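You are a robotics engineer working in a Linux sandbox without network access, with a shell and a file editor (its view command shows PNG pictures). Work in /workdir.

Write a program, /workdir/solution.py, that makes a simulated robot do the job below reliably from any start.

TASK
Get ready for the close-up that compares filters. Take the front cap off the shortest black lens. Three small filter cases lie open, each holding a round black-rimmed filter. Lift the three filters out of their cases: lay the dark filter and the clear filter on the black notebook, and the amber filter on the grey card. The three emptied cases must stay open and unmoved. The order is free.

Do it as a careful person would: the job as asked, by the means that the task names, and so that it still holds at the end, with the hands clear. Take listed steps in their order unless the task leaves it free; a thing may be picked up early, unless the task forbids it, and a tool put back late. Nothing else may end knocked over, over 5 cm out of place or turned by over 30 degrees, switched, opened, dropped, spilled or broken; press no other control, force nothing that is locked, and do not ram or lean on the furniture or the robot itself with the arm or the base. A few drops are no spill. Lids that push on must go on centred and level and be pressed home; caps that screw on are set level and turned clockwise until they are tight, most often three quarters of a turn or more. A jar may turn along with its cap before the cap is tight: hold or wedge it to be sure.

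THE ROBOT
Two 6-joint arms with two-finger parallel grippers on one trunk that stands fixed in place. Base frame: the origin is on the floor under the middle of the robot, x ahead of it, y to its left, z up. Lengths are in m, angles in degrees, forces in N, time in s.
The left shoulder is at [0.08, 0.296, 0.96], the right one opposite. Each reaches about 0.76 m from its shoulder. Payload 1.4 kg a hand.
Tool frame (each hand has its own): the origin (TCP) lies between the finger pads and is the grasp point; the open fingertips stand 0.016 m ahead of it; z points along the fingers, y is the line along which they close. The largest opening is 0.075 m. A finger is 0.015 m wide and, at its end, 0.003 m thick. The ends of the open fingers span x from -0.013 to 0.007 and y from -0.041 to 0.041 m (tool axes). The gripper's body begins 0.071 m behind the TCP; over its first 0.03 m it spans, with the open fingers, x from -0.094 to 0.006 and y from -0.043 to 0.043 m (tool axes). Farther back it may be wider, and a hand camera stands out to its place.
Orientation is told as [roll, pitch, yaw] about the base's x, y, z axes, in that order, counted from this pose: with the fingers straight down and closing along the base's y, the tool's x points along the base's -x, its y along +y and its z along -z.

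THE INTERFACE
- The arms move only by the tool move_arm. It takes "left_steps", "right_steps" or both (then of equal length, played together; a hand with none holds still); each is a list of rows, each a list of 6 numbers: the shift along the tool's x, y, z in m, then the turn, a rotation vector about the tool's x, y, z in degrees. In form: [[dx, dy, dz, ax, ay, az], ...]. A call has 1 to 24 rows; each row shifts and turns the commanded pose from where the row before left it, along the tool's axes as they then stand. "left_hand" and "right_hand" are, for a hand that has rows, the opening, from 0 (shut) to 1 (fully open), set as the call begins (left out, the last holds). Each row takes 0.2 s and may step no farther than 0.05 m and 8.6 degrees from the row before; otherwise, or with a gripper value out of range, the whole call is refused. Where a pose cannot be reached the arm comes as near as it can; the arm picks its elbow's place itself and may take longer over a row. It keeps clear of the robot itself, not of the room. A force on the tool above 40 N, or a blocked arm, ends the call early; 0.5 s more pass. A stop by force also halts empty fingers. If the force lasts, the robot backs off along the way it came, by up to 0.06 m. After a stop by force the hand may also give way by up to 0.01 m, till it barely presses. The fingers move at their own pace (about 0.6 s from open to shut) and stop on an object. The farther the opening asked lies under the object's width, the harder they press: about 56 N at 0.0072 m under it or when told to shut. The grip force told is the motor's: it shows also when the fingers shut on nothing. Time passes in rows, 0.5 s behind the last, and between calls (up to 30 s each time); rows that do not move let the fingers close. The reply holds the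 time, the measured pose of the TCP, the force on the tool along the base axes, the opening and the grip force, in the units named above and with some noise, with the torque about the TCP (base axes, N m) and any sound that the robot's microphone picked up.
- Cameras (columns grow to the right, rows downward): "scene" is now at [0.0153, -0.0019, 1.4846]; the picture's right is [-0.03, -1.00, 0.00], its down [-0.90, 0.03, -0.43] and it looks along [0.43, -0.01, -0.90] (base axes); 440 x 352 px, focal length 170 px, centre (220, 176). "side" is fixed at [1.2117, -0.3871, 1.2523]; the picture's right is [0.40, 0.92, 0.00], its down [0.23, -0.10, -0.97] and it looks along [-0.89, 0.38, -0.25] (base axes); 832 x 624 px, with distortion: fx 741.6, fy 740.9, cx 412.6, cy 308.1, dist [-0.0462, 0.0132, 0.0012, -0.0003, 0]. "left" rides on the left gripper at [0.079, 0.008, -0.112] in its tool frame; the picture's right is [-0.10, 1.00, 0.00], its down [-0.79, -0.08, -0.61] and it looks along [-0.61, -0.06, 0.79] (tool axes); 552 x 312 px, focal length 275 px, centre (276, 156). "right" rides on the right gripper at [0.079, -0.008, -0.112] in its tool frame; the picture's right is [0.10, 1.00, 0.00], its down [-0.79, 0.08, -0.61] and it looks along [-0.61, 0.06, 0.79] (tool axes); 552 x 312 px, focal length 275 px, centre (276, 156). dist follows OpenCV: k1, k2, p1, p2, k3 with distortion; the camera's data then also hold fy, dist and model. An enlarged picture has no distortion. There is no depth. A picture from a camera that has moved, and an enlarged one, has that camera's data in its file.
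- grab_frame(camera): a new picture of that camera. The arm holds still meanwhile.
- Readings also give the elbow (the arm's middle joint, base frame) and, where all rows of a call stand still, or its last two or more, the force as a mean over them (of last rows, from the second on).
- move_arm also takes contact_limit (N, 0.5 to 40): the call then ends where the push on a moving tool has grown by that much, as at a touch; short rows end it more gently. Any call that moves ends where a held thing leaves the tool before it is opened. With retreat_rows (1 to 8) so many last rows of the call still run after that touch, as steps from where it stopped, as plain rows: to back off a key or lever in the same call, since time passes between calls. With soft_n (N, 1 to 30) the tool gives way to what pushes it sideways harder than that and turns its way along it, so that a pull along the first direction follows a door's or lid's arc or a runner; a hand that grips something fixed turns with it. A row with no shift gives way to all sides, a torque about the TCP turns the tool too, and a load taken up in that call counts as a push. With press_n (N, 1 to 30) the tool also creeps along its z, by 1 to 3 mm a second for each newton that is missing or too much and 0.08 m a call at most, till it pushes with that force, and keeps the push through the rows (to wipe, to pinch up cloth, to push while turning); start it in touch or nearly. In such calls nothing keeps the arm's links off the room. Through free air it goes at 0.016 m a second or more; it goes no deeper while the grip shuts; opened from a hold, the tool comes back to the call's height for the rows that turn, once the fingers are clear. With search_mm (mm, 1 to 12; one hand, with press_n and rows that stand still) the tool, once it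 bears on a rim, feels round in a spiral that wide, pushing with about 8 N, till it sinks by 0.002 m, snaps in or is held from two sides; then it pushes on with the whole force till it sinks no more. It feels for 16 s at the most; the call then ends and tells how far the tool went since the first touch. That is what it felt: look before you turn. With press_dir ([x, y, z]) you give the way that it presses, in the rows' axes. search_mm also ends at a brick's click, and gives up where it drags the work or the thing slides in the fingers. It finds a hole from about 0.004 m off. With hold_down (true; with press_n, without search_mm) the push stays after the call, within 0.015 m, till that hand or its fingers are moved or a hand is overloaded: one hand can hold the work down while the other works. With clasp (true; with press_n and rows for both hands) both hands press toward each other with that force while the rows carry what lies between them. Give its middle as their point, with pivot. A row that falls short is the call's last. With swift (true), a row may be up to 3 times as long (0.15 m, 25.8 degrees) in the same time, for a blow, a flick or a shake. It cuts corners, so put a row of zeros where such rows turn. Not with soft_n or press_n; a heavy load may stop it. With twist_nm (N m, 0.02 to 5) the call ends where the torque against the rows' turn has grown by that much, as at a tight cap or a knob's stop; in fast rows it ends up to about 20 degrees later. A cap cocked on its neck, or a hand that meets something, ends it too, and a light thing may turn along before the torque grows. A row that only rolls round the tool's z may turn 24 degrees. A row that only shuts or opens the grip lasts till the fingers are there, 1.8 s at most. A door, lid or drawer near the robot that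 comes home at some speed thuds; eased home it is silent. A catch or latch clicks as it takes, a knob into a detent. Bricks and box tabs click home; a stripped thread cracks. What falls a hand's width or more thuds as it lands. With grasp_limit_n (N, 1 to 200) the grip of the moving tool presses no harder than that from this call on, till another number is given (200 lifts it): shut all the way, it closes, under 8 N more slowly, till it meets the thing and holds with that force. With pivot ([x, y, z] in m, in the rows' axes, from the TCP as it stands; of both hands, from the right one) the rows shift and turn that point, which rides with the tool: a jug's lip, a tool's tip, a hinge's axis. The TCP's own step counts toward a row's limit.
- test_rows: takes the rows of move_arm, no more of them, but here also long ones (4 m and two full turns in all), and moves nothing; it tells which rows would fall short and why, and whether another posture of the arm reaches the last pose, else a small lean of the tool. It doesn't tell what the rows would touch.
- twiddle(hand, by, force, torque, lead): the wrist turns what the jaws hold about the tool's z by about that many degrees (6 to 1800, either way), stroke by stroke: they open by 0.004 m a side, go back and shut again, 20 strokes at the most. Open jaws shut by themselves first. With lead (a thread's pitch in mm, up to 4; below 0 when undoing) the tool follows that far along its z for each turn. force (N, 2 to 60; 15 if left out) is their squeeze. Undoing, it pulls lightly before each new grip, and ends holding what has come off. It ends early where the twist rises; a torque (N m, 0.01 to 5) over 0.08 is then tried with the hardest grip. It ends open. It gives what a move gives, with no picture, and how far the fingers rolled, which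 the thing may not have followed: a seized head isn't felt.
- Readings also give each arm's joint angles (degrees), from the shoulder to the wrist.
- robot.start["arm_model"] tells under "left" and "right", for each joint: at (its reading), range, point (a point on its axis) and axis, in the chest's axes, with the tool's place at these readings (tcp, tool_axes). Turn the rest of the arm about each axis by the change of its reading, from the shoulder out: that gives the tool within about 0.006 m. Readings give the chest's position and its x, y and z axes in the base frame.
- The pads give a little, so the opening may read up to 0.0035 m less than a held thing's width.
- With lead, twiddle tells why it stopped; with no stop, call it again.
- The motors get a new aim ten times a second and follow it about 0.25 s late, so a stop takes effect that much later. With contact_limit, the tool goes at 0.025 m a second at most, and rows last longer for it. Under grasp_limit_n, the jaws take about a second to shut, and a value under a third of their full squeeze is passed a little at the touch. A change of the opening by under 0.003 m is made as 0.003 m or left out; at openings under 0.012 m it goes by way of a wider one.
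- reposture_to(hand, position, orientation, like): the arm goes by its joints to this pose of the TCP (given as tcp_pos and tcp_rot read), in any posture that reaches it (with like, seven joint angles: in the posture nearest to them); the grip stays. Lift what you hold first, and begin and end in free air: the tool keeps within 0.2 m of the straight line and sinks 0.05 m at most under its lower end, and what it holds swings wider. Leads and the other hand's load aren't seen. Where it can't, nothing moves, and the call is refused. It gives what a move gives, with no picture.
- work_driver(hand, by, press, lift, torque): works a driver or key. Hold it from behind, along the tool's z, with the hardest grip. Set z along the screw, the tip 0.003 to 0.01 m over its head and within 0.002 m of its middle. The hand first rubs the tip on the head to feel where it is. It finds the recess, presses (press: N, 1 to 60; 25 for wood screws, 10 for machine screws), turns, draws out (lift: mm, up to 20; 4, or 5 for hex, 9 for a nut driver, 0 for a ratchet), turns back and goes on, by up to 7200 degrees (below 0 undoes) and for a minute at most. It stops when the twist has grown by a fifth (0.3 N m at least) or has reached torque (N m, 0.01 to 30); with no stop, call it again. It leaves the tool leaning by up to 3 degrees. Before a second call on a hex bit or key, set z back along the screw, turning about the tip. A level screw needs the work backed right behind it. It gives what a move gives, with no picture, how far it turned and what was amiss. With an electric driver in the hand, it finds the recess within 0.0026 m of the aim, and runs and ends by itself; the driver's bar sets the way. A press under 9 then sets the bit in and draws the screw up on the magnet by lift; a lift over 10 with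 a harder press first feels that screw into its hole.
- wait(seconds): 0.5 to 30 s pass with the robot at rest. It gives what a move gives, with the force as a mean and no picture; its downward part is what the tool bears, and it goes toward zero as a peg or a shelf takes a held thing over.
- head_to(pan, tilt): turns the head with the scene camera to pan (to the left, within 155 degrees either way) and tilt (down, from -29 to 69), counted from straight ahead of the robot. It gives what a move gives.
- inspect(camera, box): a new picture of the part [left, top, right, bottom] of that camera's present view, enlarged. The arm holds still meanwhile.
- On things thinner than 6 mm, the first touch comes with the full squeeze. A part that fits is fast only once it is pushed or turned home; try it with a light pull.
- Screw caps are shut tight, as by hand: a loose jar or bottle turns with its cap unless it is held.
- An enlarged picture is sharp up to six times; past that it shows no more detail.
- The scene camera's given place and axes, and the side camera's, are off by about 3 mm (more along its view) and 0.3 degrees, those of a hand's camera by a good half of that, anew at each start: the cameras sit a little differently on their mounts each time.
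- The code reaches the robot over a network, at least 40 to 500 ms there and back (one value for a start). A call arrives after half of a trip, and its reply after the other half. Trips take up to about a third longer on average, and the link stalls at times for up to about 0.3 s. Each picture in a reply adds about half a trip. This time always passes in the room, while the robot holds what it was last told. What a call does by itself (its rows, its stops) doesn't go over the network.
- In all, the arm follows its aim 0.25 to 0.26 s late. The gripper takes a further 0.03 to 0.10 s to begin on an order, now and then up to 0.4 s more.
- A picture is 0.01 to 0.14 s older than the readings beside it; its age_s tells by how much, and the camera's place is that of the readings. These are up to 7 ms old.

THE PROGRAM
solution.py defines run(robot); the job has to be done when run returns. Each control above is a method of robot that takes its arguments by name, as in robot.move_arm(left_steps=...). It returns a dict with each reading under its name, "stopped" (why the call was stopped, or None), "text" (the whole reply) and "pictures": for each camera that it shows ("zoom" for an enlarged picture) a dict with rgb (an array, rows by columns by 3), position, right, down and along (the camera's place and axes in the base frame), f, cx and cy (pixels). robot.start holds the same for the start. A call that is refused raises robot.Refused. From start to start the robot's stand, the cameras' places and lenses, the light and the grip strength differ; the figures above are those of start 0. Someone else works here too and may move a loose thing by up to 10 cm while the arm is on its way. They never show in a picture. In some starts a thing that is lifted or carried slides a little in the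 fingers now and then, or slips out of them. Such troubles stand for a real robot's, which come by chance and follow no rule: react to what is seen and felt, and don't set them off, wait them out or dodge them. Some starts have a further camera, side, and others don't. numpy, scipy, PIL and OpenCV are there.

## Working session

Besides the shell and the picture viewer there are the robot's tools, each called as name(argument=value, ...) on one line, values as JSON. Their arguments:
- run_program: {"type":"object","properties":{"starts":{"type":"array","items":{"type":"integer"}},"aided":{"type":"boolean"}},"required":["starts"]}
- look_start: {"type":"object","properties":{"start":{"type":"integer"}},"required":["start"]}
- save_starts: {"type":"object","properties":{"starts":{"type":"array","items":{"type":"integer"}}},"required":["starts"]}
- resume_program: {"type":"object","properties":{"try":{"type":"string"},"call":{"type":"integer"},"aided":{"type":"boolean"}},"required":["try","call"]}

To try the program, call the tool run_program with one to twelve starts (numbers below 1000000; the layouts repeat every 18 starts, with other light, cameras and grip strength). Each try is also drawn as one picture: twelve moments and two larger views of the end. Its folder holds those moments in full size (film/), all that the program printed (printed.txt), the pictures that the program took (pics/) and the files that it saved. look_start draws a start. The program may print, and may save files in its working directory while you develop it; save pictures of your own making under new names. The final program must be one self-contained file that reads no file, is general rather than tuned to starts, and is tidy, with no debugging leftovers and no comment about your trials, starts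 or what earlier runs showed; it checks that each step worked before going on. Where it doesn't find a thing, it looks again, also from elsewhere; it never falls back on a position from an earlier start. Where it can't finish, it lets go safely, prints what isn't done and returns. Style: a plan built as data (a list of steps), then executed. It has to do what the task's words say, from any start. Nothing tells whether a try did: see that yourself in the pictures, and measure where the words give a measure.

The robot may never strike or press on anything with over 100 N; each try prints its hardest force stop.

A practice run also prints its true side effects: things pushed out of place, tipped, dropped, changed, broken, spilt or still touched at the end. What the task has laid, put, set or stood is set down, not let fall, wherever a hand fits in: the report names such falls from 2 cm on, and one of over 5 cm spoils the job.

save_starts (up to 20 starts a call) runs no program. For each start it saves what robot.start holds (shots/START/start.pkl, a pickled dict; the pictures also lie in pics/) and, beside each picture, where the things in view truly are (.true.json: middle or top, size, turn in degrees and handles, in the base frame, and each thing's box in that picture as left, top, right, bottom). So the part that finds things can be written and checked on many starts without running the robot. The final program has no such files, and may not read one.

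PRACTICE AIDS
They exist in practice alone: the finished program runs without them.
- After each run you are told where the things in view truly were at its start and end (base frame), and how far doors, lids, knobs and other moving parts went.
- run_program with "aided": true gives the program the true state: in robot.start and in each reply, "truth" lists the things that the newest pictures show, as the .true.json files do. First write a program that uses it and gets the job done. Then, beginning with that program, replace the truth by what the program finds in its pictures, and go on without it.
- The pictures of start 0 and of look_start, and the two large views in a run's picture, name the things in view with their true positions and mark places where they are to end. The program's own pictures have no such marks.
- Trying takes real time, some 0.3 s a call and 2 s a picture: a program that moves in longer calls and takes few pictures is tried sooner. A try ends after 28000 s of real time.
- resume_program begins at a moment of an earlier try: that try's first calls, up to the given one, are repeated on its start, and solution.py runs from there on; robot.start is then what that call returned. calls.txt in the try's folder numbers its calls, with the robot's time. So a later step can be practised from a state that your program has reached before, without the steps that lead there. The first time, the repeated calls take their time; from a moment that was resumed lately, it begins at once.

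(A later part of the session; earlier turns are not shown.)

```bash
cd /workdir; cat dev/p1.py
```

```text
"""Uncap the short lens and lay the three filters out on the notebook and the grey card.

The head camera maps the table. A hand then fits the thing's outline in its own camera, steers
by that fit until its fingertips straddle the rim, carries the thing low and sets it down by
touch. A new map checks every step, and whatever is not in its place is fetched again.
"""
import itertools
from dataclasses import dataclass, field
from typing import Callable

import cv2
import numpy as np

MM = 1e-3
DEG = np.pi / 180
UP = np.array([0.0, 0.0, 1.0])
LEVEL = np.eye(3)


# ---------------------------------------------------------------------------- geometry

def turn(vector):
    return cv2.Rodrigues(np.array(vector, float))[0]


def turn_vector(matrix):
    return cv2.Rodrigues(matrix)[0].ravel()


def tilt_of(rot):
    """The smallest rotation that takes the vertical to the z axis of rot."""
    axis = np.cross(UP, rot[:, 2])
    return turn(axis / np.sinc(np.arctan2(np.linalg.norm(axis), rot[2, 2]) / np.pi))


def hand_rot(yaw, lean):
    """Tool axes with the fingers leaning forward from straight down, heading along yaw."""
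    return turn(UP * yaw) @ turn([0, -lean, 0]) @ np.diag([-1.0, 1.0, -1.0])


def apart(a, b):
    return float(np.linalg.norm((np.asarray(a) - b)[:2]))


def lathe(*rings):
    """Corners of a convex turned solid from its (radius, height) pairs in mm."""
    a = np.linspace(0, 2 * np.pi, 48, endpoint=False)
    return MM * np.vstack([np.c_[r * np.cos(a), r * np.sin(a), np.full(len(a), z)] for r, z in rings])


def block(xs, ys, zs):
    """Corners of a box from its limits in mm."""
    return MM * np.array(list(itertools.product(xs, ys, zs)), float)


def hull_of(pixels):
    """Corner order, side lengths and outward normals of the convex hull of picture points."""
    order = cv2.convexHull(pixels.astype(np.float32), returnPoints=False)[:, 0]
    sides = np.roll(pixels[order], -1, 0) - pixels[order]
    lengths = np.linalg.norm(sides, axis=1) + 1e-9
    return order, lengths, np.c_[sides[:, 1], -sides[:, 0]] / lengths[:, None]


def depth_in(pixels, corners):
    """How far each picture point lies inside the hull of the corners (negative outside)."""
    order, _, normals = hull_of(corners)
    return ((corners[order] * normals).sum(1) - pixels @ normals.T).min(1)


# ---------------------------------------------------------------------------- shapes

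@dataclass(eq=False)
class Shape:
    """Convex solids standing on z = 0. For a disc: where open fingertips come to rest beside it."""
    solids: list
    ledge: float = 0.0
    opening: float = 0.0
    usable: Callable = None

    @property
    def top(self):
        return max(solid[:, 2].max() for solid in self.solids)


DISC_RADIUS, DISC_HEIGHT = 30.2 * MM, 7.3 * MM
LENS_RADIUS = 38 * MM
CASE_PAD = (75.6 * MM, 67.6 * MM)
CASE_FLOOR = np.array([0.95, 1.12, 1.85])
CASE_LABEL = block((43, 116), (-33, 10), (2, 8))

OPEN_CASE = Shape([block((-39, 118), (-36, 36), (0, 11))])
CASED_FILTER = Shape([block((-37.8, 37.8), (-33.8, 33.8), (1.85, 3)), lathe((34.4, 3), (34.4, 5.9)),
                      lathe((30.2, 5), (30.2, 10.3))], 6.5 * MM, 66 * MM,
                     lambda rim: (rim[:, 0] > -36 * MM) | (abs(rim[:, 1]) > 12 * MM))
CAPPED_LENS = Shape([lathe((33.5, 0), (33.5, 14)), lathe((31, 14), (36.6, 23), (36.6, 44)),
                     lathe((36.9, 44.5), (36.9, 53.6)), lathe((35.2, 53), (35.2, 58), (34.3, 59.8)),
                     lathe((32.4, 59), (32.4, 63)), lathe((30, 63), (30, 66.9), (27.5, 69))], 63 * MM, 63 * MM)
BARREL = Shape(CAPPED_LENS.solids, usable=lambda rim: rim[:, 2] < 56 * MM)
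LOOSE_FILTER = Shape([lathe((29, 0), (30.2, 2), (30.2, 7.3))], 0.0, 70 * MM)
LOOSE_CAP = Shape([lathe((28.5, 0), (30, 2), (30, 5.9), (27.5, 8))], 0.0, 70 * MM)
BOARDS = {"notebook": Shape([block((-105, 105), (-75, 75), (0, 13))]),
          "grey card": Shape([block((-65, 65), (-50, 50), (0, 2))])}

DARK, CLEAR, AMBER, CAP = "dark filter", "clear filter", "amber filter", "front cap"
FILTERS = (DARK, CLEAR, AMBER)

# The hand in its tool frame. TIP lies midway between the lowest corners of the leaning fingers.
TIP = np.array([4.5, 0, 15.4]) * MM
FULL_OPENING = 75 * MM
FINGER_END = MM * np.array([[4.5, 0, 15.4], [-6.4, 0, 15.5], [-29.3, 0, -10.4], [4.5, 0, -10.4],
                            [4.5, 2.76, 15.4], [4.5, 7.38, -10.4]]) - TIP
FINGER_ROOT = np.vstack([FINGER_END[[2, 3, 5]], block((-64, 5), (0, 14), (-40,)) - TIP,
                         block((-64, 5), (0, 28), (-70, -58)) - TIP])
HAND_BODY = block((-100, 6), (-60, 60), (-105, -62)) - TIP
HAND_CAMERA = MM * np.array([[x, y, z] for x, z in ((82, -136), (100, -125), (90, -107), (72, -119))
                             for y in (-20, 20)]) - TIP


def both_fingers(part, opening):
    return [(part + [0, opening / 2, 0]) * [1, side, 1] for side in (1, -1)]


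HAND_POINTS = np.array([a + share * (b - a)
                        for solid in both_fingers(FINGER_ROOT, LOOSE_FILTER.opening) + [HAND_BODY, HAND_CAMERA]
                        for a, b in itertools.combinations(solid, 2) for share in np.linspace(0, 1, 5)])


@dataclass(eq=False)
class Thing:
    """A shape at a pose: pos is the middle of its foot."""
    shape: Shape
    pos: np.ndarray
    rot: np.ndarray = field(default_factory=lambda: LEVEL)

    @property
    def corners(self):
        return np.vstack(self.shape.solids) @ self.rot.T + self.pos

    @property
    def top(self):
        return self.pos[2] + self.shape.top

    @property
    def yaw(self):
        return np.arctan2(self.rot[1, 0], self.rot[0, 0])

    def inside(self, points):
        """How far points lie within the footprint, seen from above (negative outside)."""
        return depth_in(np.atleast_2d(points)[:, :2], self.corners[:, :2])


# ---------------------------------------------------------------------------- pictures

class View:
    """A picture with its pinhole camera."""

    def __init__(self, rgb, eye, axes, f, centre):
        self.rgb, self.eye, self.axes, self.f, self.centre = rgb, eye, axes, f, centre
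        self.size = np.array(rgb.shape[1::-1])

    @classmethod
    def of(cls, picture):
        return cls(np.asarray(picture["rgb"], np.float32), np.array(picture["position"], float),
                   np.array([picture["right"], picture["down"], picture["along"]], float),
                   float(picture["f"]), np.array([picture["cx"], picture["cy"]], float) - 0.5)

    def project(self, points):
        local = (points - self.eye) @ self.axes.T
        return self.centre + self.f * local[..., :2] / np.maximum(local[..., 2:], 5 * MM)

    def scale(self, point):
        """Pixels a metre at that point."""
        return self.f / max((point - self.eye) @ self.axes[2], 5 * MM)

    def margin(self, pixels):
        return np.minimum(pixels, self.size - 1 - pixels).min(-1)

    def box_round(self, points):
        """The part of the picture that holds the points, or None if they are out of view."""
        pixels = self.project(points)
        low, high = np.maximum(pixels.min(0), 0), np.minimum(pixels.max(0), self.size)
        return [int(v) for v in (*low, *high)] if (high - low).min() > 12 else None

    def edge_image(self, point, on_black=False):
        """Brightness in which black things stand out from their ground, without thin glints."""
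        width = int(round(MM * self.scale(point))) | 1
        image = np.log(self.rgb.sum(2) + 20) if on_black else self.rgb[..., 0] - 0.3 * self.rgb[..., 2]
        return cv2.morphologyEx(image, cv2.MORPH_OPEN, np.ones((width, width), np.uint8))


def sample(image, pixels):
    pixels = np.asarray(pixels, np.float32)
    flat = pixels.reshape(len(pixels), -1, 2)
    values = cv2.remap(image, flat[..., 0], flat[..., 1], cv2.INTER_LINEAR, borderMode=cv2.BORDER_REPLICATE)
    return values.reshape(pixels.shape[:-1] + image.shape[2:])


def paint(image, pixels, value):
    cv2.fillConvexPoly(image, cv2.convexHull(np.clip(pixels, -3e4, 3e4).astype(np.int32)), value)


class Outline:
    """Fits the outline of dark solids to the edges in a picture."""

    def __init__(self, view, image, solids, hidden=(), usable=None):
        self.view, self.image, self.solids, self.usable = view, image, solids, usable
        self.hidden = [view.project(solid) for solid in hidden]

    def points(self, rot, pos, spacing=1.5 * MM, occluded=True):
        """Points on the visible outline, in the solids' frame, with their normals in the picture."""
        view, scale = self.view, self.view.scale(pos)
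        flat = [view.project(solid @ rot.T + pos) for solid in self.solids]
        points, normals = [], []
        for solid, own in zip(self.solids, flat):
            order, lengths, outward = hull_of(own)
            ends = np.cumsum(lengths)
            along = np.linspace(0, ends[-1], min(int(ends[-1] / (spacing * scale)), 600) + 3)[1:-1]
            side = np.searchsorted(ends, along)
            share = ((ends[side] - along) / lengths[side])[:, None]
            rim = share * solid[order[side]] + (1 - share) * solid[np.roll(order, -1)[side]]
            pixels = view.project(rim @ rot.T + pos)
            keep = view.margin(pixels) > 3
            for other in flat:
                if other is not own:
                    keep &= depth_in(pixels, other) < 0
            for other in self.hidden if occluded else ():
                keep &= depth_in(pixels, other) < -1.5 * MM * scale
            if self.usable:
                keep &= self.usable(rim)
            points.append(rim[keep])
            normals.append(outward[side][keep])
        return np.vstack(points), np.vstack(normals)

    def slide(self, rot, pos, reach):
        """The position within reach, across the view, at which the outline meets the most edge."""
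        view, scale = self.view, self.view.scale(pos)
        points, normals = self.points(rot, pos, 3 * MM, occluded=False)
        if len(points) < 10:
            return pos
        smooth = cv2.GaussianBlur(self.image, (0, 0), max(1.0, MM * scale))
        gradient = np.dstack([cv2.Sobel(smooth, cv2.CV_32F, *order) for order in ((1, 0), (0, 1))])
        gradient /= np.linalg.norm(gradient, axis=2, keepdims=True) + 0.4 * np.percentile(abs(gradient), 98) + 1e-6
        for other in self.hidden:
            paint(gradient, other, (0, 0))
        steps = np.arange(-reach, reach + MM / 2, MM)
        shifts = np.array(list(itertools.product(steps, steps)))
        met = sample(gradient, view.project(points @ rot.T + pos) + shifts[:, None] * scale)
        return pos + shifts[np.argmax((met * normals).sum((1, 2)))] @ view.axes[:2]

    @staticmethod
    def edges(image, pixels, normals, reach):
        """Distance along each normal to the best dark-to-light step, and that step's strength."""
        steps = np.arange(-np.ceil(reach) - 1, np.ceil(reach) + 1.1, 0.5)
        profile = sample(image, pixels[:, None] + steps[:, None] * normals[:, None])
        slope, steps = profile[:, 2:] - profile[:, :-2], steps[1:-1]
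        best = np.argmax((slope * np.exp(-0.5 * (steps / reach) ** 2))[:, 1:-1], 1) + 1
        before, peak, after = (slope[np.arange(len(best)), best + k] for k in (-1, 0, 1))
        fine = np.clip(0.5 * (before - after) / np.minimum(before - 2 * peak + after, -1e-6), -1, 1)
        return steps[best] + 0.5 * fine, np.where((peak >= before) & (peak >= after), np.maximum(peak, 0), 0)

    def fit(self, rot, pos, spread, reaches=(5, 4, 3, 2, 1.5, 1, 1)):
        """Refine a pose whose shift and turn are uncertain by spread.

        Returns rot, pos and the share of the outline that lies on an edge.
        """
        view, scale, spread = self.view, self.view.scale(pos), np.asarray(spread, float)
        image = cv2.GaussianBlur(self.image, (0, 0), max(0.7, 0.25 * MM * scale))
        moved, support = np.zeros(6), 0.0
        for reach in reaches:
            now_rot, now_pos = turn(moved[3:]) @ rot, pos + moved[:3]
            points, normals = self.points(now_rot, now_pos)
            if len(points) < 20:
                return rot, pos, 0.0
            arms = points @ now_rot.T
            pixels = view.project(arms + now_pos)
            offsets, strength = self.edges(image, pixels, normals, max(reach * MM * scale, 2.0))
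            weights = np.clip(strength / (0.6 * np.percentile(strength, 75) + 1e-6), 0, 1) ** 2
            shift = np.stack([((view.project(arms + now_pos + 1e-5 * axis) - pixels) * normals).sum(1)
                              for axis in np.eye(3)], 1) / 1e-5
            jacobian = np.c_[shift, np.cross(arms, shift)]
            noise, step = max(reach * MM * scale / 3, 0.5), np.zeros(6)
            for _ in range(5):
                miss = (offsets - jacobian @ step) / noise
                trust = weights / (1 + miss ** 2) / (2 * noise) ** 2
                step = np.linalg.solve(jacobian.T @ (jacobian * trust[:, None]) + np.diag(spread ** -2),
                                       jacobian.T @ (trust * offsets) - moved / spread ** 2)
            moved += step
            support = float(np.mean((abs(miss) < 2) & (weights > 0.1)))
        return turn(moved[3:]) @ rot, pos + moved[:3], support


def against_wood(rgb):
    """The picture's colours relative to the table's wood, which undoes exposure and colour cast."""
    small = rgb[::3, ::3].reshape(-1, 3)
    wood = (small[:, 0] > 1.35 * small[:, 2]) & (small[:, 0] > 70)
    if wood.sum() < 50:
        return rgb / np.float32([200, 165, 95])
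    lit = small[wood][:, 0] >= np.percentile(small[wood][:, 0], 30)
    return rgb / np.median(small[wood][lit], 0)


def lightness(relative):
    return relative[..., :2].mean(-1)


def greyness(relative):
    """About 0 on wood, lit or shaded, and about 0.75 on white, grey or black."""
    return np.log((relative[..., 2] + 0.03) / (relative[..., 0] + 0.03))


def is_wood(relative):
    return (greyness(relative) < 0.36) & (lightness(relative) > 0.2)


def disc_kinds(face, ground):
    """Which discs may show this colour when they lie on a ground of that colour."""
    if lightness(face) < min(0.25, 0.55 * lightness(ground)):
        return DARK, CAP
    return (AMBER,) if greyness(face) < greyness(ground) - 0.33 else (CLEAR,)


# ---------------------------------------------------------------------------- the table's map

def band(distance, low, high):
    """Weights that average over the region where the distance lies between low and high."""
    region = (distance > low) & (distance < high)
    return region / max(region.sum(), 1)


class TableMap(View):
    """Pictures from one viewpoint, redrawn as the table seen from above at 1 mm a pixel.

    Only the wood and what it encloses counts as known; the rest is floor or out of view.
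    """

    NEAR, FAR, HALF_WIDTH = 0.30, 0.78, 0.63
    COARSE = 3

    def __init__(self, views, height, hidden=()):
        self.height = height
        eye = views[0].eye
        rows, columns = round((self.FAR - self.NEAR) / MM), round(2 * self.HALF_WIDTH / MM)
        super().__init__(np.ones((rows, columns, 3), np.float32), eye,
                         np.array([[0, -1.0, 0], [-1.0, 0, 0], [0, 0, -1.0]]), (eye[2] - height) / MM,
                         np.array([self.HALF_WIDTH - eye[1], self.FAR - eye[0]]) / MM)
        self.ground = self.point(np.stack(np.meshgrid(np.arange(columns), np.arange(rows)), -1))
        best = np.zeros((rows, columns))
        for view in views:
            seen = np.ones(view.rgb.shape[:2], np.float32)
            for outline in hidden:
                paint(seen, outline, 0)
            pixels = view.project(self.ground)
            margin = view.margin(pixels) * (sample(seen, pixels) > 0.99)
            better = margin > best
            self.rgb[better] = sample(against_wood(view.rgb), pixels)[better]
            best[better] = margin[better]
        self.smooth = cv2.GaussianBlur(self.rgb, (0, 0), 1.0)
        self.wood = is_wood(self.smooth)
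        _, regions = cv2.connectedComponents(np.pad(np.uint8(~self.wood | (best <= 0)), 1, constant_values=1))
        self.known = (best > 0) & (regions != regions[0, 0])[1:-1, 1:-1]

    def align(self, view):
        """The view with its camera turned until its wood agrees best with this map's."""
        known = self.known[::6, ::6]
        points, signs = self.ground[::6, ::6][known], np.where(self.wood[::6, ::6][known], 0.0, 1.0)
        other = cv2.GaussianBlur(np.float32(~is_wood(against_wood(view.rgb))), (0, 0), 2.0)

        def turned(swing):
            return View(view.rgb, view.eye, view.axes @ turn(swing), view.f, view.centre)

        def agreement(swing):
            pixels = turned(swing).project(points)
            seen = view.margin(pixels) > 0
            return np.corrcoef(sample(other, pixels[seen]), signs[seen])[0, 1]

        best = np.zeros(3)
        for step in np.array([3, 1, 0.3]) * DEG:
            best = max(best + step * np.array(list(itertools.product(range(-2, 3), repeat=3))), key=agreement)
        dbg("  align", best / DEG, round(agreement(best), 2))  #DBG
        return turned(best)

    def point(self, pixels, above=0.0):
        """The point at that height over the table which shows at these pixels."""
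        rays = np.concatenate([(pixels - self.centre) / self.f, np.ones(np.shape(pixels)[:-1] + (1,))], -1)
        return self.eye + rays @ self.axes * (self.eye[2] - self.height - above)

    def evidence(self, mask, ignore=()):
        """A mask at coarse scale: +1 where it holds, -1 where not, 0 where nothing can be told."""
        signed = np.where(mask, 1, -1).astype(np.float32) * self.known
        for solid in ignore:
            paint(signed, self.project(solid), 0)
        return cv2.resize(signed, None, fx=1 / self.COARSE, fy=1 / self.COARSE, interpolation=cv2.INTER_AREA)

    def match(self, shape, layers, yaws, radius, count):
        """Best poses of a pattern. layers(x, y) pairs evidence with weights in the shape's frame."""
        above = shape.top / 2
        steps = np.arange(-radius, radius + MM, self.COARSE * MM)
        steps = (steps - steps.mean()) * (self.eye[2] - self.height - above) / (self.eye[2] - self.height)
        x, y = np.meshgrid(-steps, -steps, indexing="ij")
        scores = []
        for yaw in yaws:
            parts = layers(x * np.cos(yaw) + y * np.sin(yaw), y * np.cos(yaw) - x * np.sin(yaw))
            scores.append(sum(cv2.filter2D(evidence, -1, np.float32(weights), borderType=cv2.BORDER_CONSTANT)
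                              for evidence, weights in parts))
        best, which = np.max(scores, 0), np.argmax(scores, 0)
        found = []
        for _ in range(count):
            row, column = np.unravel_index(np.argmax(best), best.shape)
            pos = self.point((np.array([column, row]) + 0.5) * self.COARSE - 0.5, above) - above * UP
            found.append((float(best[row, column]), Thing(shape, pos, turn(UP * yaws[which[row, column]]))))
            cv2.circle(best, (int(column), int(row)), 60 // self.COARSE, -1, -1)
        return found

    def refine(self, thing, reach=0.0):
        """The thing moved on the table to where its outline fits best, and how well it fits."""
        outline = Outline(self, self.rgb[..., 0] - 0.15 * self.rgb[..., 2], thing.shape.solids)
        pos = outline.slide(thing.rot, thing.pos, reach) if reach else thing.pos
        rot, pos, support = outline.fit(thing.rot, pos, [4 * MM] * 2 + [1e-5] * 3 + [4 * DEG], (3, 3, 2))
        return Thing(thing.shape, pos, rot), support

    def find_board(self, name, ignore):
        shape, light = BOARDS[name], lightness(self.smooth)
        shade = light < 0.5 if name == "notebook" else (light > 0.22) & (light < 1.05)
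        inside, other = self.evidence(~self.wood & shade), self.evidence(~self.wood, ignore)
        half = shape.solids[0].max(0)

        def layers(x, y):
            out = np.maximum(abs(x) - half[0], abs(y) - half[1])
            return [(inside, 0.3 * band(out, -1, 0)),
                    (other, 0.3 * band(out, -10 * MM, 0) - 0.4 * band(out, 0, 10 * MM))]

        (score, board), = self.match(shape, layers, np.arange(-88, 92, 4) * DEG, 0.15, 1)
        dbg("  board", name, round(score, 2))  #DBG
        return board if score > 0.55 else None

    def find_cases(self):
        light = lightness(self.smooth)
        black = self.evidence(~self.wood & (light < 0.36))
        white = self.evidence(~self.wood & (light > 0.42))
        low, high = CASE_LABEL.min(0), CASE_LABEL.max(0)

        def layers(x, y):
            out = np.maximum(abs(x) - CASE_PAD[0] / 2, abs(y) - CASE_PAD[1] / 2)
            pad = np.maximum(out, DISC_RADIUS - np.hypot(x, y))
            label = np.maximum(np.maximum(low[0] - x, x - high[0]), np.maximum(low[1] - y, y - high[1]))
            return [(black, 0.4 * band(pad, -1, 0) - 0.25 * band(out, 3 * MM, 11 * MM)),
                    (white, 0.25 * band(label, -1, 0) - 0.1 * band(label, 3 * MM, 11 * MM))]

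        cases = []
        for score, rough in self.match(CASED_FILTER, layers, np.arange(-180, 180, 6) * DEG, 0.135, len(FILTERS)):
            dbg("  case", round(score, 2))  #DBG
            if score > 0.5:
                fine, support = self.refine(rough)
                case = fine if support > 0.4 else rough
                cases.append(Thing(OPEN_CASE, case.pos, case.rot))
        return cases

    def find_lens(self, ignore):
        """The short lens; a taller one does not fit its silhouette."""
        black = self.evidence(~self.wood & (lightness(self.smooth) < 0.3), ignore)
        pixels = (np.argwhere(np.ones_like(black))[:, ::-1] + 0.5) * self.COARSE - 0.5
        best = 0.5, None
        for _, blob in self.match(CAPPED_LENS, lambda x, y: [(black, band(np.hypot(x, y), -1, LENS_RADIUS))],
                                  [0.0], 0.05, 3):
            lens = Thing(CAPPED_LENS, self.refine(blob, 25 * MM)[0].pos)
            depth = depth_in(pixels, self.project(lens.corners))
            score = black.ravel() @ (0.6 * band(depth, 0, np.inf) - 0.4 * band(depth, -12, -3))
            dbg("  lens", round(score, 2))  #DBG
            best = max(best, (score, lens), key=lambda pair: pair[0])
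        return best[1]

    def find_rims(self):
        """Pixels on which a black rim of a filter's size is centred."""
        light = cv2.GaussianBlur(np.log(lightness(self.rgb) + 0.02), (0, 0), 0.8)
        light[~self.known] = np.nan
        pad, step = 45, 2
        padded = np.pad(light, pad, constant_values=np.nan)

        def at(radius, angle):
            row, column = pad + round(radius * np.sin(angle)), pad + round(radius * np.cos(angle))
            return padded[row:row + len(light):step, column:column + light.shape[1]:step]

        contrast = [np.mean([(at(35, a) + at(37, a) - at(28, a) - at(29, a)) / 2
                             for a in (sector + np.array([-7.5, 0, 7.5])) * DEG], 0)
                    for sector in np.arange(0, 360, 22.5)]
        score = np.float32(np.sort(np.nan_to_num(contrast), 0)[2:9].mean(0))
        rims = []
        while score.max() > 0.28 and len(rims) < 10:
            row, column = np.unravel_index(np.argmax(score), score.shape)
            rims.append(np.array([column, row], float) * step)
            dbg("  rim", round(float(score.max()), 2), self.point(rims[-1])[:2] / MM)  #DBG
            cv2.circle(score, (int(column), int(row)), 25 // step, -1, -1)
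        return rims

    def colour(self, pixel, inner, outer):
        """The middling colour of an annulus round a pixel; its radii are in mm."""
        a = np.arange(0, 360, 7.5) * DEG
        ring = pixel + np.linspace(inner, outer, 8)[:, None, None] * np.c_[np.cos(a), np.sin(a)]
        return np.median(sample(self.rgb, ring).reshape(-1, 3), 0)

    def bare_spots(self):
        """Points of the table with room for a disc and the fingers, well away from its front edge."""
        room = cv2.distanceTransform(np.pad(np.uint8(self.wood & self.known), 1), cv2.DIST_L2, 5)[1:-1, 1:-1] * MM
        x = self.ground[..., 0]
        beyond = np.where(~self.known & (x < self.NEAR + 0.13), x, self.NEAR).max(0)
        front = np.percentile(beyond[abs(self.ground[0, :, 1]) < 0.4], 80)
        return self.ground[::10, ::10][((room > DISC_RADIUS + 18 * MM) & (x > front + 85 * MM))[::10, ::10]]
```

```bash
cd /workdir; cat dev/dbg.py dev/p2.py
```

```text
import pickle  #DBG
LOG, TAG, SIGHTS = [], [""], []  #DBG
np.set_printoptions(suppress=True, precision=1, linewidth=200, floatmode="fixed")  #DBG
LINES = []  #DBG
def dbg(*a):  #DBG
    LINES.append(f"[{len(LOG)}] " + " ".join(str(x) for x in a))  #DBG
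def dump():  #DBG
    pickle.dump(LOG, open("log.pkl", "wb"))  #DBG
    pickle.dump(SIGHTS, open("sights.pkl", "wb"))  #DBG
    open("dbg.txt", "w").write("\n".join(LINES) + "\n")  #DBG
def state(arm, tag):  #DBG
    r, t = arm.pose()  #DBG
    dbg(tag, "w", arm.width, arm.read("finger_force"), "tip", t / MM, "lag", (t - arm.aim[1]) / MM, "F", arm.read("ft_force"))  #DBG


# ---------------------------------------------------------------------------- the robot

TABLE_HEIGHT = 0.90
TRAVEL_HEIGHT = TABLE_HEIGHT + 0.10
GRIP_FORCE, CAP_FORCE, BARREL_FORCE = 5.0, 14.0, 35.0


class Trouble(Exception):
    """Something did not go as it should."""


class Rig:
    """The robot's controls, its latest readings and its arms."""

    def __init__(self, robot):
        self.robot, self.readings = robot, robot.start
        self.arms = [Arm(self, "left", 1), Arm(self, "right", -1)]

    def call(self, control, **arguments):
        try:
            reply = getattr(self.robot, control)(**arguments)
        except self.robot.Refused as refusal:
            raise Trouble(f"{control} was refused: {refusal}") from refusal
        if "left_tcp_pos" in reply:
            self.readings = reply
        LOG.append((control, arguments, reply, TAG[0]))  #DBG
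        return reply

    def picture(self, camera):
        return View.of(self.call("grab_frame", camera=camera)["pictures"][camera])

    def zoom(self, camera, box):
        return View.of(self.call("inspect", camera=camera, box=box)["pictures"]["zoom"])


class Chain:
    """The joints of one arm, to tell beforehand which poses it reaches and how it gives way."""

    STIFFNESS = np.array([80.0, 80.0, 80.0, 10.0, 10.0, 10.0])

    def __init__(self, model, chest):
        self.moving = moving = np.linalg.norm(model["axis"], axis=1) > 0.5
        self.angles, self.limits = (np.array(model[key])[moving] * DEG for key in ("at", "range"))
        self.points = np.array(model["point"])[moving] + chest
        self.axes = np.array([axis / np.linalg.norm(axis) for axis in np.array(model["axis"])[moving]])
        self.rot = turn(turn_vector(np.array(model["tool_axes"]).T))
        self.tip = np.array(model["tcp"]) + chest + self.rot @ TIP

    def forward(self, changes):
        rot, shift, axes, points = LEVEL, np.zeros(3), [], []
        for axis, point, change in zip(self.axes, self.points, changes):
            axes.append(rot @ axis)
            points.append(rot @ point + shift)
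            rot = rot @ turn(axis * change)
            shift = points[-1] - rot @ point
        tip = rot @ self.tip + shift
        return rot @ self.rot, tip, np.c_[np.cross(axes, tip - points), axes].T

    def slack(self, rot, tip):
        """How far the joints stay from their limits at that pose; negative if it is out of reach."""
        changes = np.zeros(len(self.angles))
        for _ in range(25):
            now_rot, now_tip, jacobian = self.forward(changes)
            error = np.r_[tip - now_tip, turn_vector(rot @ now_rot.T)]
            if np.linalg.norm(error) < 0.5 * MM:
                angles = self.angles + changes
                return float(np.minimum(angles - self.limits[:, 0], self.limits[:, 1] - angles).min())
            step = np.linalg.solve(jacobian.T @ jacobian + 1e-5 * np.eye(len(changes)), jacobian.T @ error)
            changes += step * min(1.0, 0.4 / abs(step).max())
        return -1.0

    def give(self, angles, force):
        """The shift and turn of the hand under a force on TIP, at these joint readings."""
        jacobian = self.forward(np.array(angles)[self.moving] * DEG - self.angles)[2]
        return np.split(jacobian @ (force @ jacobian[:3] / self.STIFFNESS), 2)


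class Arm:
    """One arm. A pose is the tool's axes and the place of TIP, as the motors read them.

    The readings are some degrees and millimetres off. tilt and offset tell how the room showed
    in them when the hand camera last fitted something level.
    """

    def __init__(self, rig, side, sign):
        self.rig, self.side, self.sign = rig, side, sign
        self.chain = Chain(rig.robot.start["arm_model"][side], rig.robot.start["chest position"])
        self.aim = rot, tip = self.pose()
        view = View.of(rig.robot.start["pictures"][side])
        self.camera = View(view.rgb, (view.eye - tip) @ rot, view.axes @ rot, view.f, view.centre)
        self.mount_errors = []
        self.tilt, self.offset = LEVEL, np.zeros(3)

    def read(self, name):
        return self.rig.readings[f"{self.side}_{name}"]

    def pose(self):
        roll, pitch, yaw = np.array(self.read("tcp_rot")) * DEG
        rot = turn(UP * yaw) @ turn([0, pitch, 0]) @ turn([roll, 0, 0]) @ hand_rot(0, 0)
        return rot, self.read("tcp_pos") + rot @ TIP

    @property
    def tip(self):
        return self.pose()[1]

    @property
    def width(self):
        return self.read("gripper_width")

    def holds_disc(self):
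        return -5 * MM < self.width - 2 * DISC_RADIUS < 1.5 * MM and self.read("finger_force") > 3

    def play(self, rows, **options):
        for first in range(0, len(rows), 24):
            reply = self.rig.call("move_arm", **{f"{self.side}_steps": rows[first:first + 24]}, **options)
            if reply["stopped"] or "out of reach" in reply["text"]:
                self.aim = self.pose()
                raise Trouble(f"the {self.side} arm stopped: {reply['stopped'] or 'out of reach'}")

    def move(self, *poses, pace=35 * MM):
        """Aim along straight legs, each eased in and out, at no more than pace a row."""
        rows = []
        for end_rot, end_tip in poses:
            start_rot, start_tip = rot, tip = self.aim
            swing = turn_vector(end_rot @ start_rot.T)
            length = max(np.linalg.norm(end_tip - start_tip) / pace, np.linalg.norm(swing) / (8 * DEG))
            count = 1 + int(np.pi / 2 * length)
            for share in (1 - np.cos(np.arange(1, count + 1) * np.pi / count)) / 2:
                next_rot, next_tip = turn(swing * share) @ start_rot, start_tip + share * (end_tip - start_tip)
                shift = next_tip - next_rot @ TIP - (tip - rot @ TIP)
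                rows.append(np.r_[shift @ rot, turn_vector(rot.T @ next_rot) / DEG].tolist())
                rot, tip = next_rot, next_tip
            self.aim = end_rot, end_tip
        self.play(rows)

    def shift(self, by, pace=12 * MM):
        self.move((self.aim[0], self.aim[1] + by), pace=pace)

    def relax(self):
        """Aim where the hand is, so that it stops pressing and friction holds it."""
        self.move(self.pose())

    def push(self, rot, tip, force):
        """Aim beyond a pose so that the hand, if it is held there, exerts just that force."""
        shift, swing = self.chain.give(self.read("joint angles"), force)
        self.move((turn(swing) @ rot, tip + shift), pace=5 * MM)

    def sink_to(self, rot, tip):
        """Come to a pose from above and from one side, so that friction and play act alike each time."""
        now_rot, now_tip = self.pose()
        rot, tip = rot @ now_rot.T @ self.aim[0], self.aim[1] + tip - now_tip
        aside = turn(rot @ [1.5 * DEG, 0, 1.5 * DEG]) @ rot, tip + 18 * MM * UP - 8 * MM * rot[:, 1]
        self.move(aside, (rot, tip + 14 * MM * UP), (rot, tip), pace=8 * MM)

    def touch_down(self, floor, normal):
        """Lower the hand until it stalls, which is expected with TIP at the floor point.

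        What the hand does not follow becomes a push straight down, so that the fingers do not skid.
        """
        (rot, tip), gaps = self.aim, [(self.tip - floor) @ normal]
        shift, swing = self.chain.give(self.read("joint angles"), -normal)
        sunk, softness = 0.0, -shift @ normal
        while gaps[-1] > -25 * MM and len(gaps) < 30:
            step = np.clip(gaps[-1] - 15 * MM, 3 * MM, 40 * MM)
            sunk += step
            free = min(gaps[0] - gaps[-1] + step * (gaps[-1] > 2 * MM), sunk)
            force = (sunk - free) / softness
            self.move((turn(swing * force) @ rot, tip - normal * free + shift * force), pace=12 * MM)
            gaps.append((self.tip - floor) @ normal)
            state(self, f"   down {gaps[-1] / MM:.1f}")  #DBG
            steps = 2 if gaps[-1] < 3 * MM else 3
            if len(gaps) > steps and gaps[-1 - steps] - gaps[-1] < steps * 0.6 * MM:
                return
        raise Trouble("the hand met nothing to rest on")

    def grip(self, opening, force=GRIP_FORCE):
        self.play([[0.0] * 6], **{f"{self.side}_hand": min(opening / FULL_OPENING, 1.0)}, grasp_limit_n=force)

    def rise(self):
        """Straight up to where the hand passes over everything."""
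        rot, tip = self.pose()
        self.move((rot, tip + UP * max(TRAVEL_HEIGHT - tip[2], 0)), pace=25 * MM)

    def park(self):
        """Beside the table and out of the head camera's view."""
        place = np.array([0.26, self.sign * 0.52, TRAVEL_HEIGHT + 0.01])
        if apart(self.tip, place) > 20 * MM:
            self.rise()
            self.move((hand_rot(self.sign * 45 * DEG, 20 * DEG), place))

    def own_solids(self):
        """The parts of the hand that its camera sees."""
        rot, tip = self.pose()
        solids = both_fingers(FINGER_END, self.width) + both_fingers(FINGER_ROOT, self.width) + [HAND_BODY]
        return [solid @ rot.T + tip for solid in solids]

    def look_at(self, points):
        """An enlarged picture of the points and of the fingertips, which tell where the camera sits."""
        rot, tip = self.pose()
        ends = both_fingers(block((-8, 4), (0, 12), (-18, 6)), self.width)
        view = self.rig.zoom(self.side, self.camera.box_round(np.vstack([(points - tip) @ rot] + ends)))
        fingers = Outline(view, view.edge_image(tip), both_fingers(FINGER_END, self.width),
                          usable=lambda rim: rim[:, 2] > -16 * MM)
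        _, pos, support = fingers.fit(rot, fingers.slide(rot, tip, 5 * MM), [3 * MM] * 3 + [1e-5] * 3,
                                      (3, 2, 1.5, 1, 1))
        if support > 0.65:
            self.mount_errors.append((pos - tip) @ rot)
        dbg("   fingers", (pos - tip) @ rot / MM, round(support, 2))  #DBG
        if self.mount_errors:
            view.eye = view.eye - rot @ np.median(self.mount_errors, 0)
        return view
```

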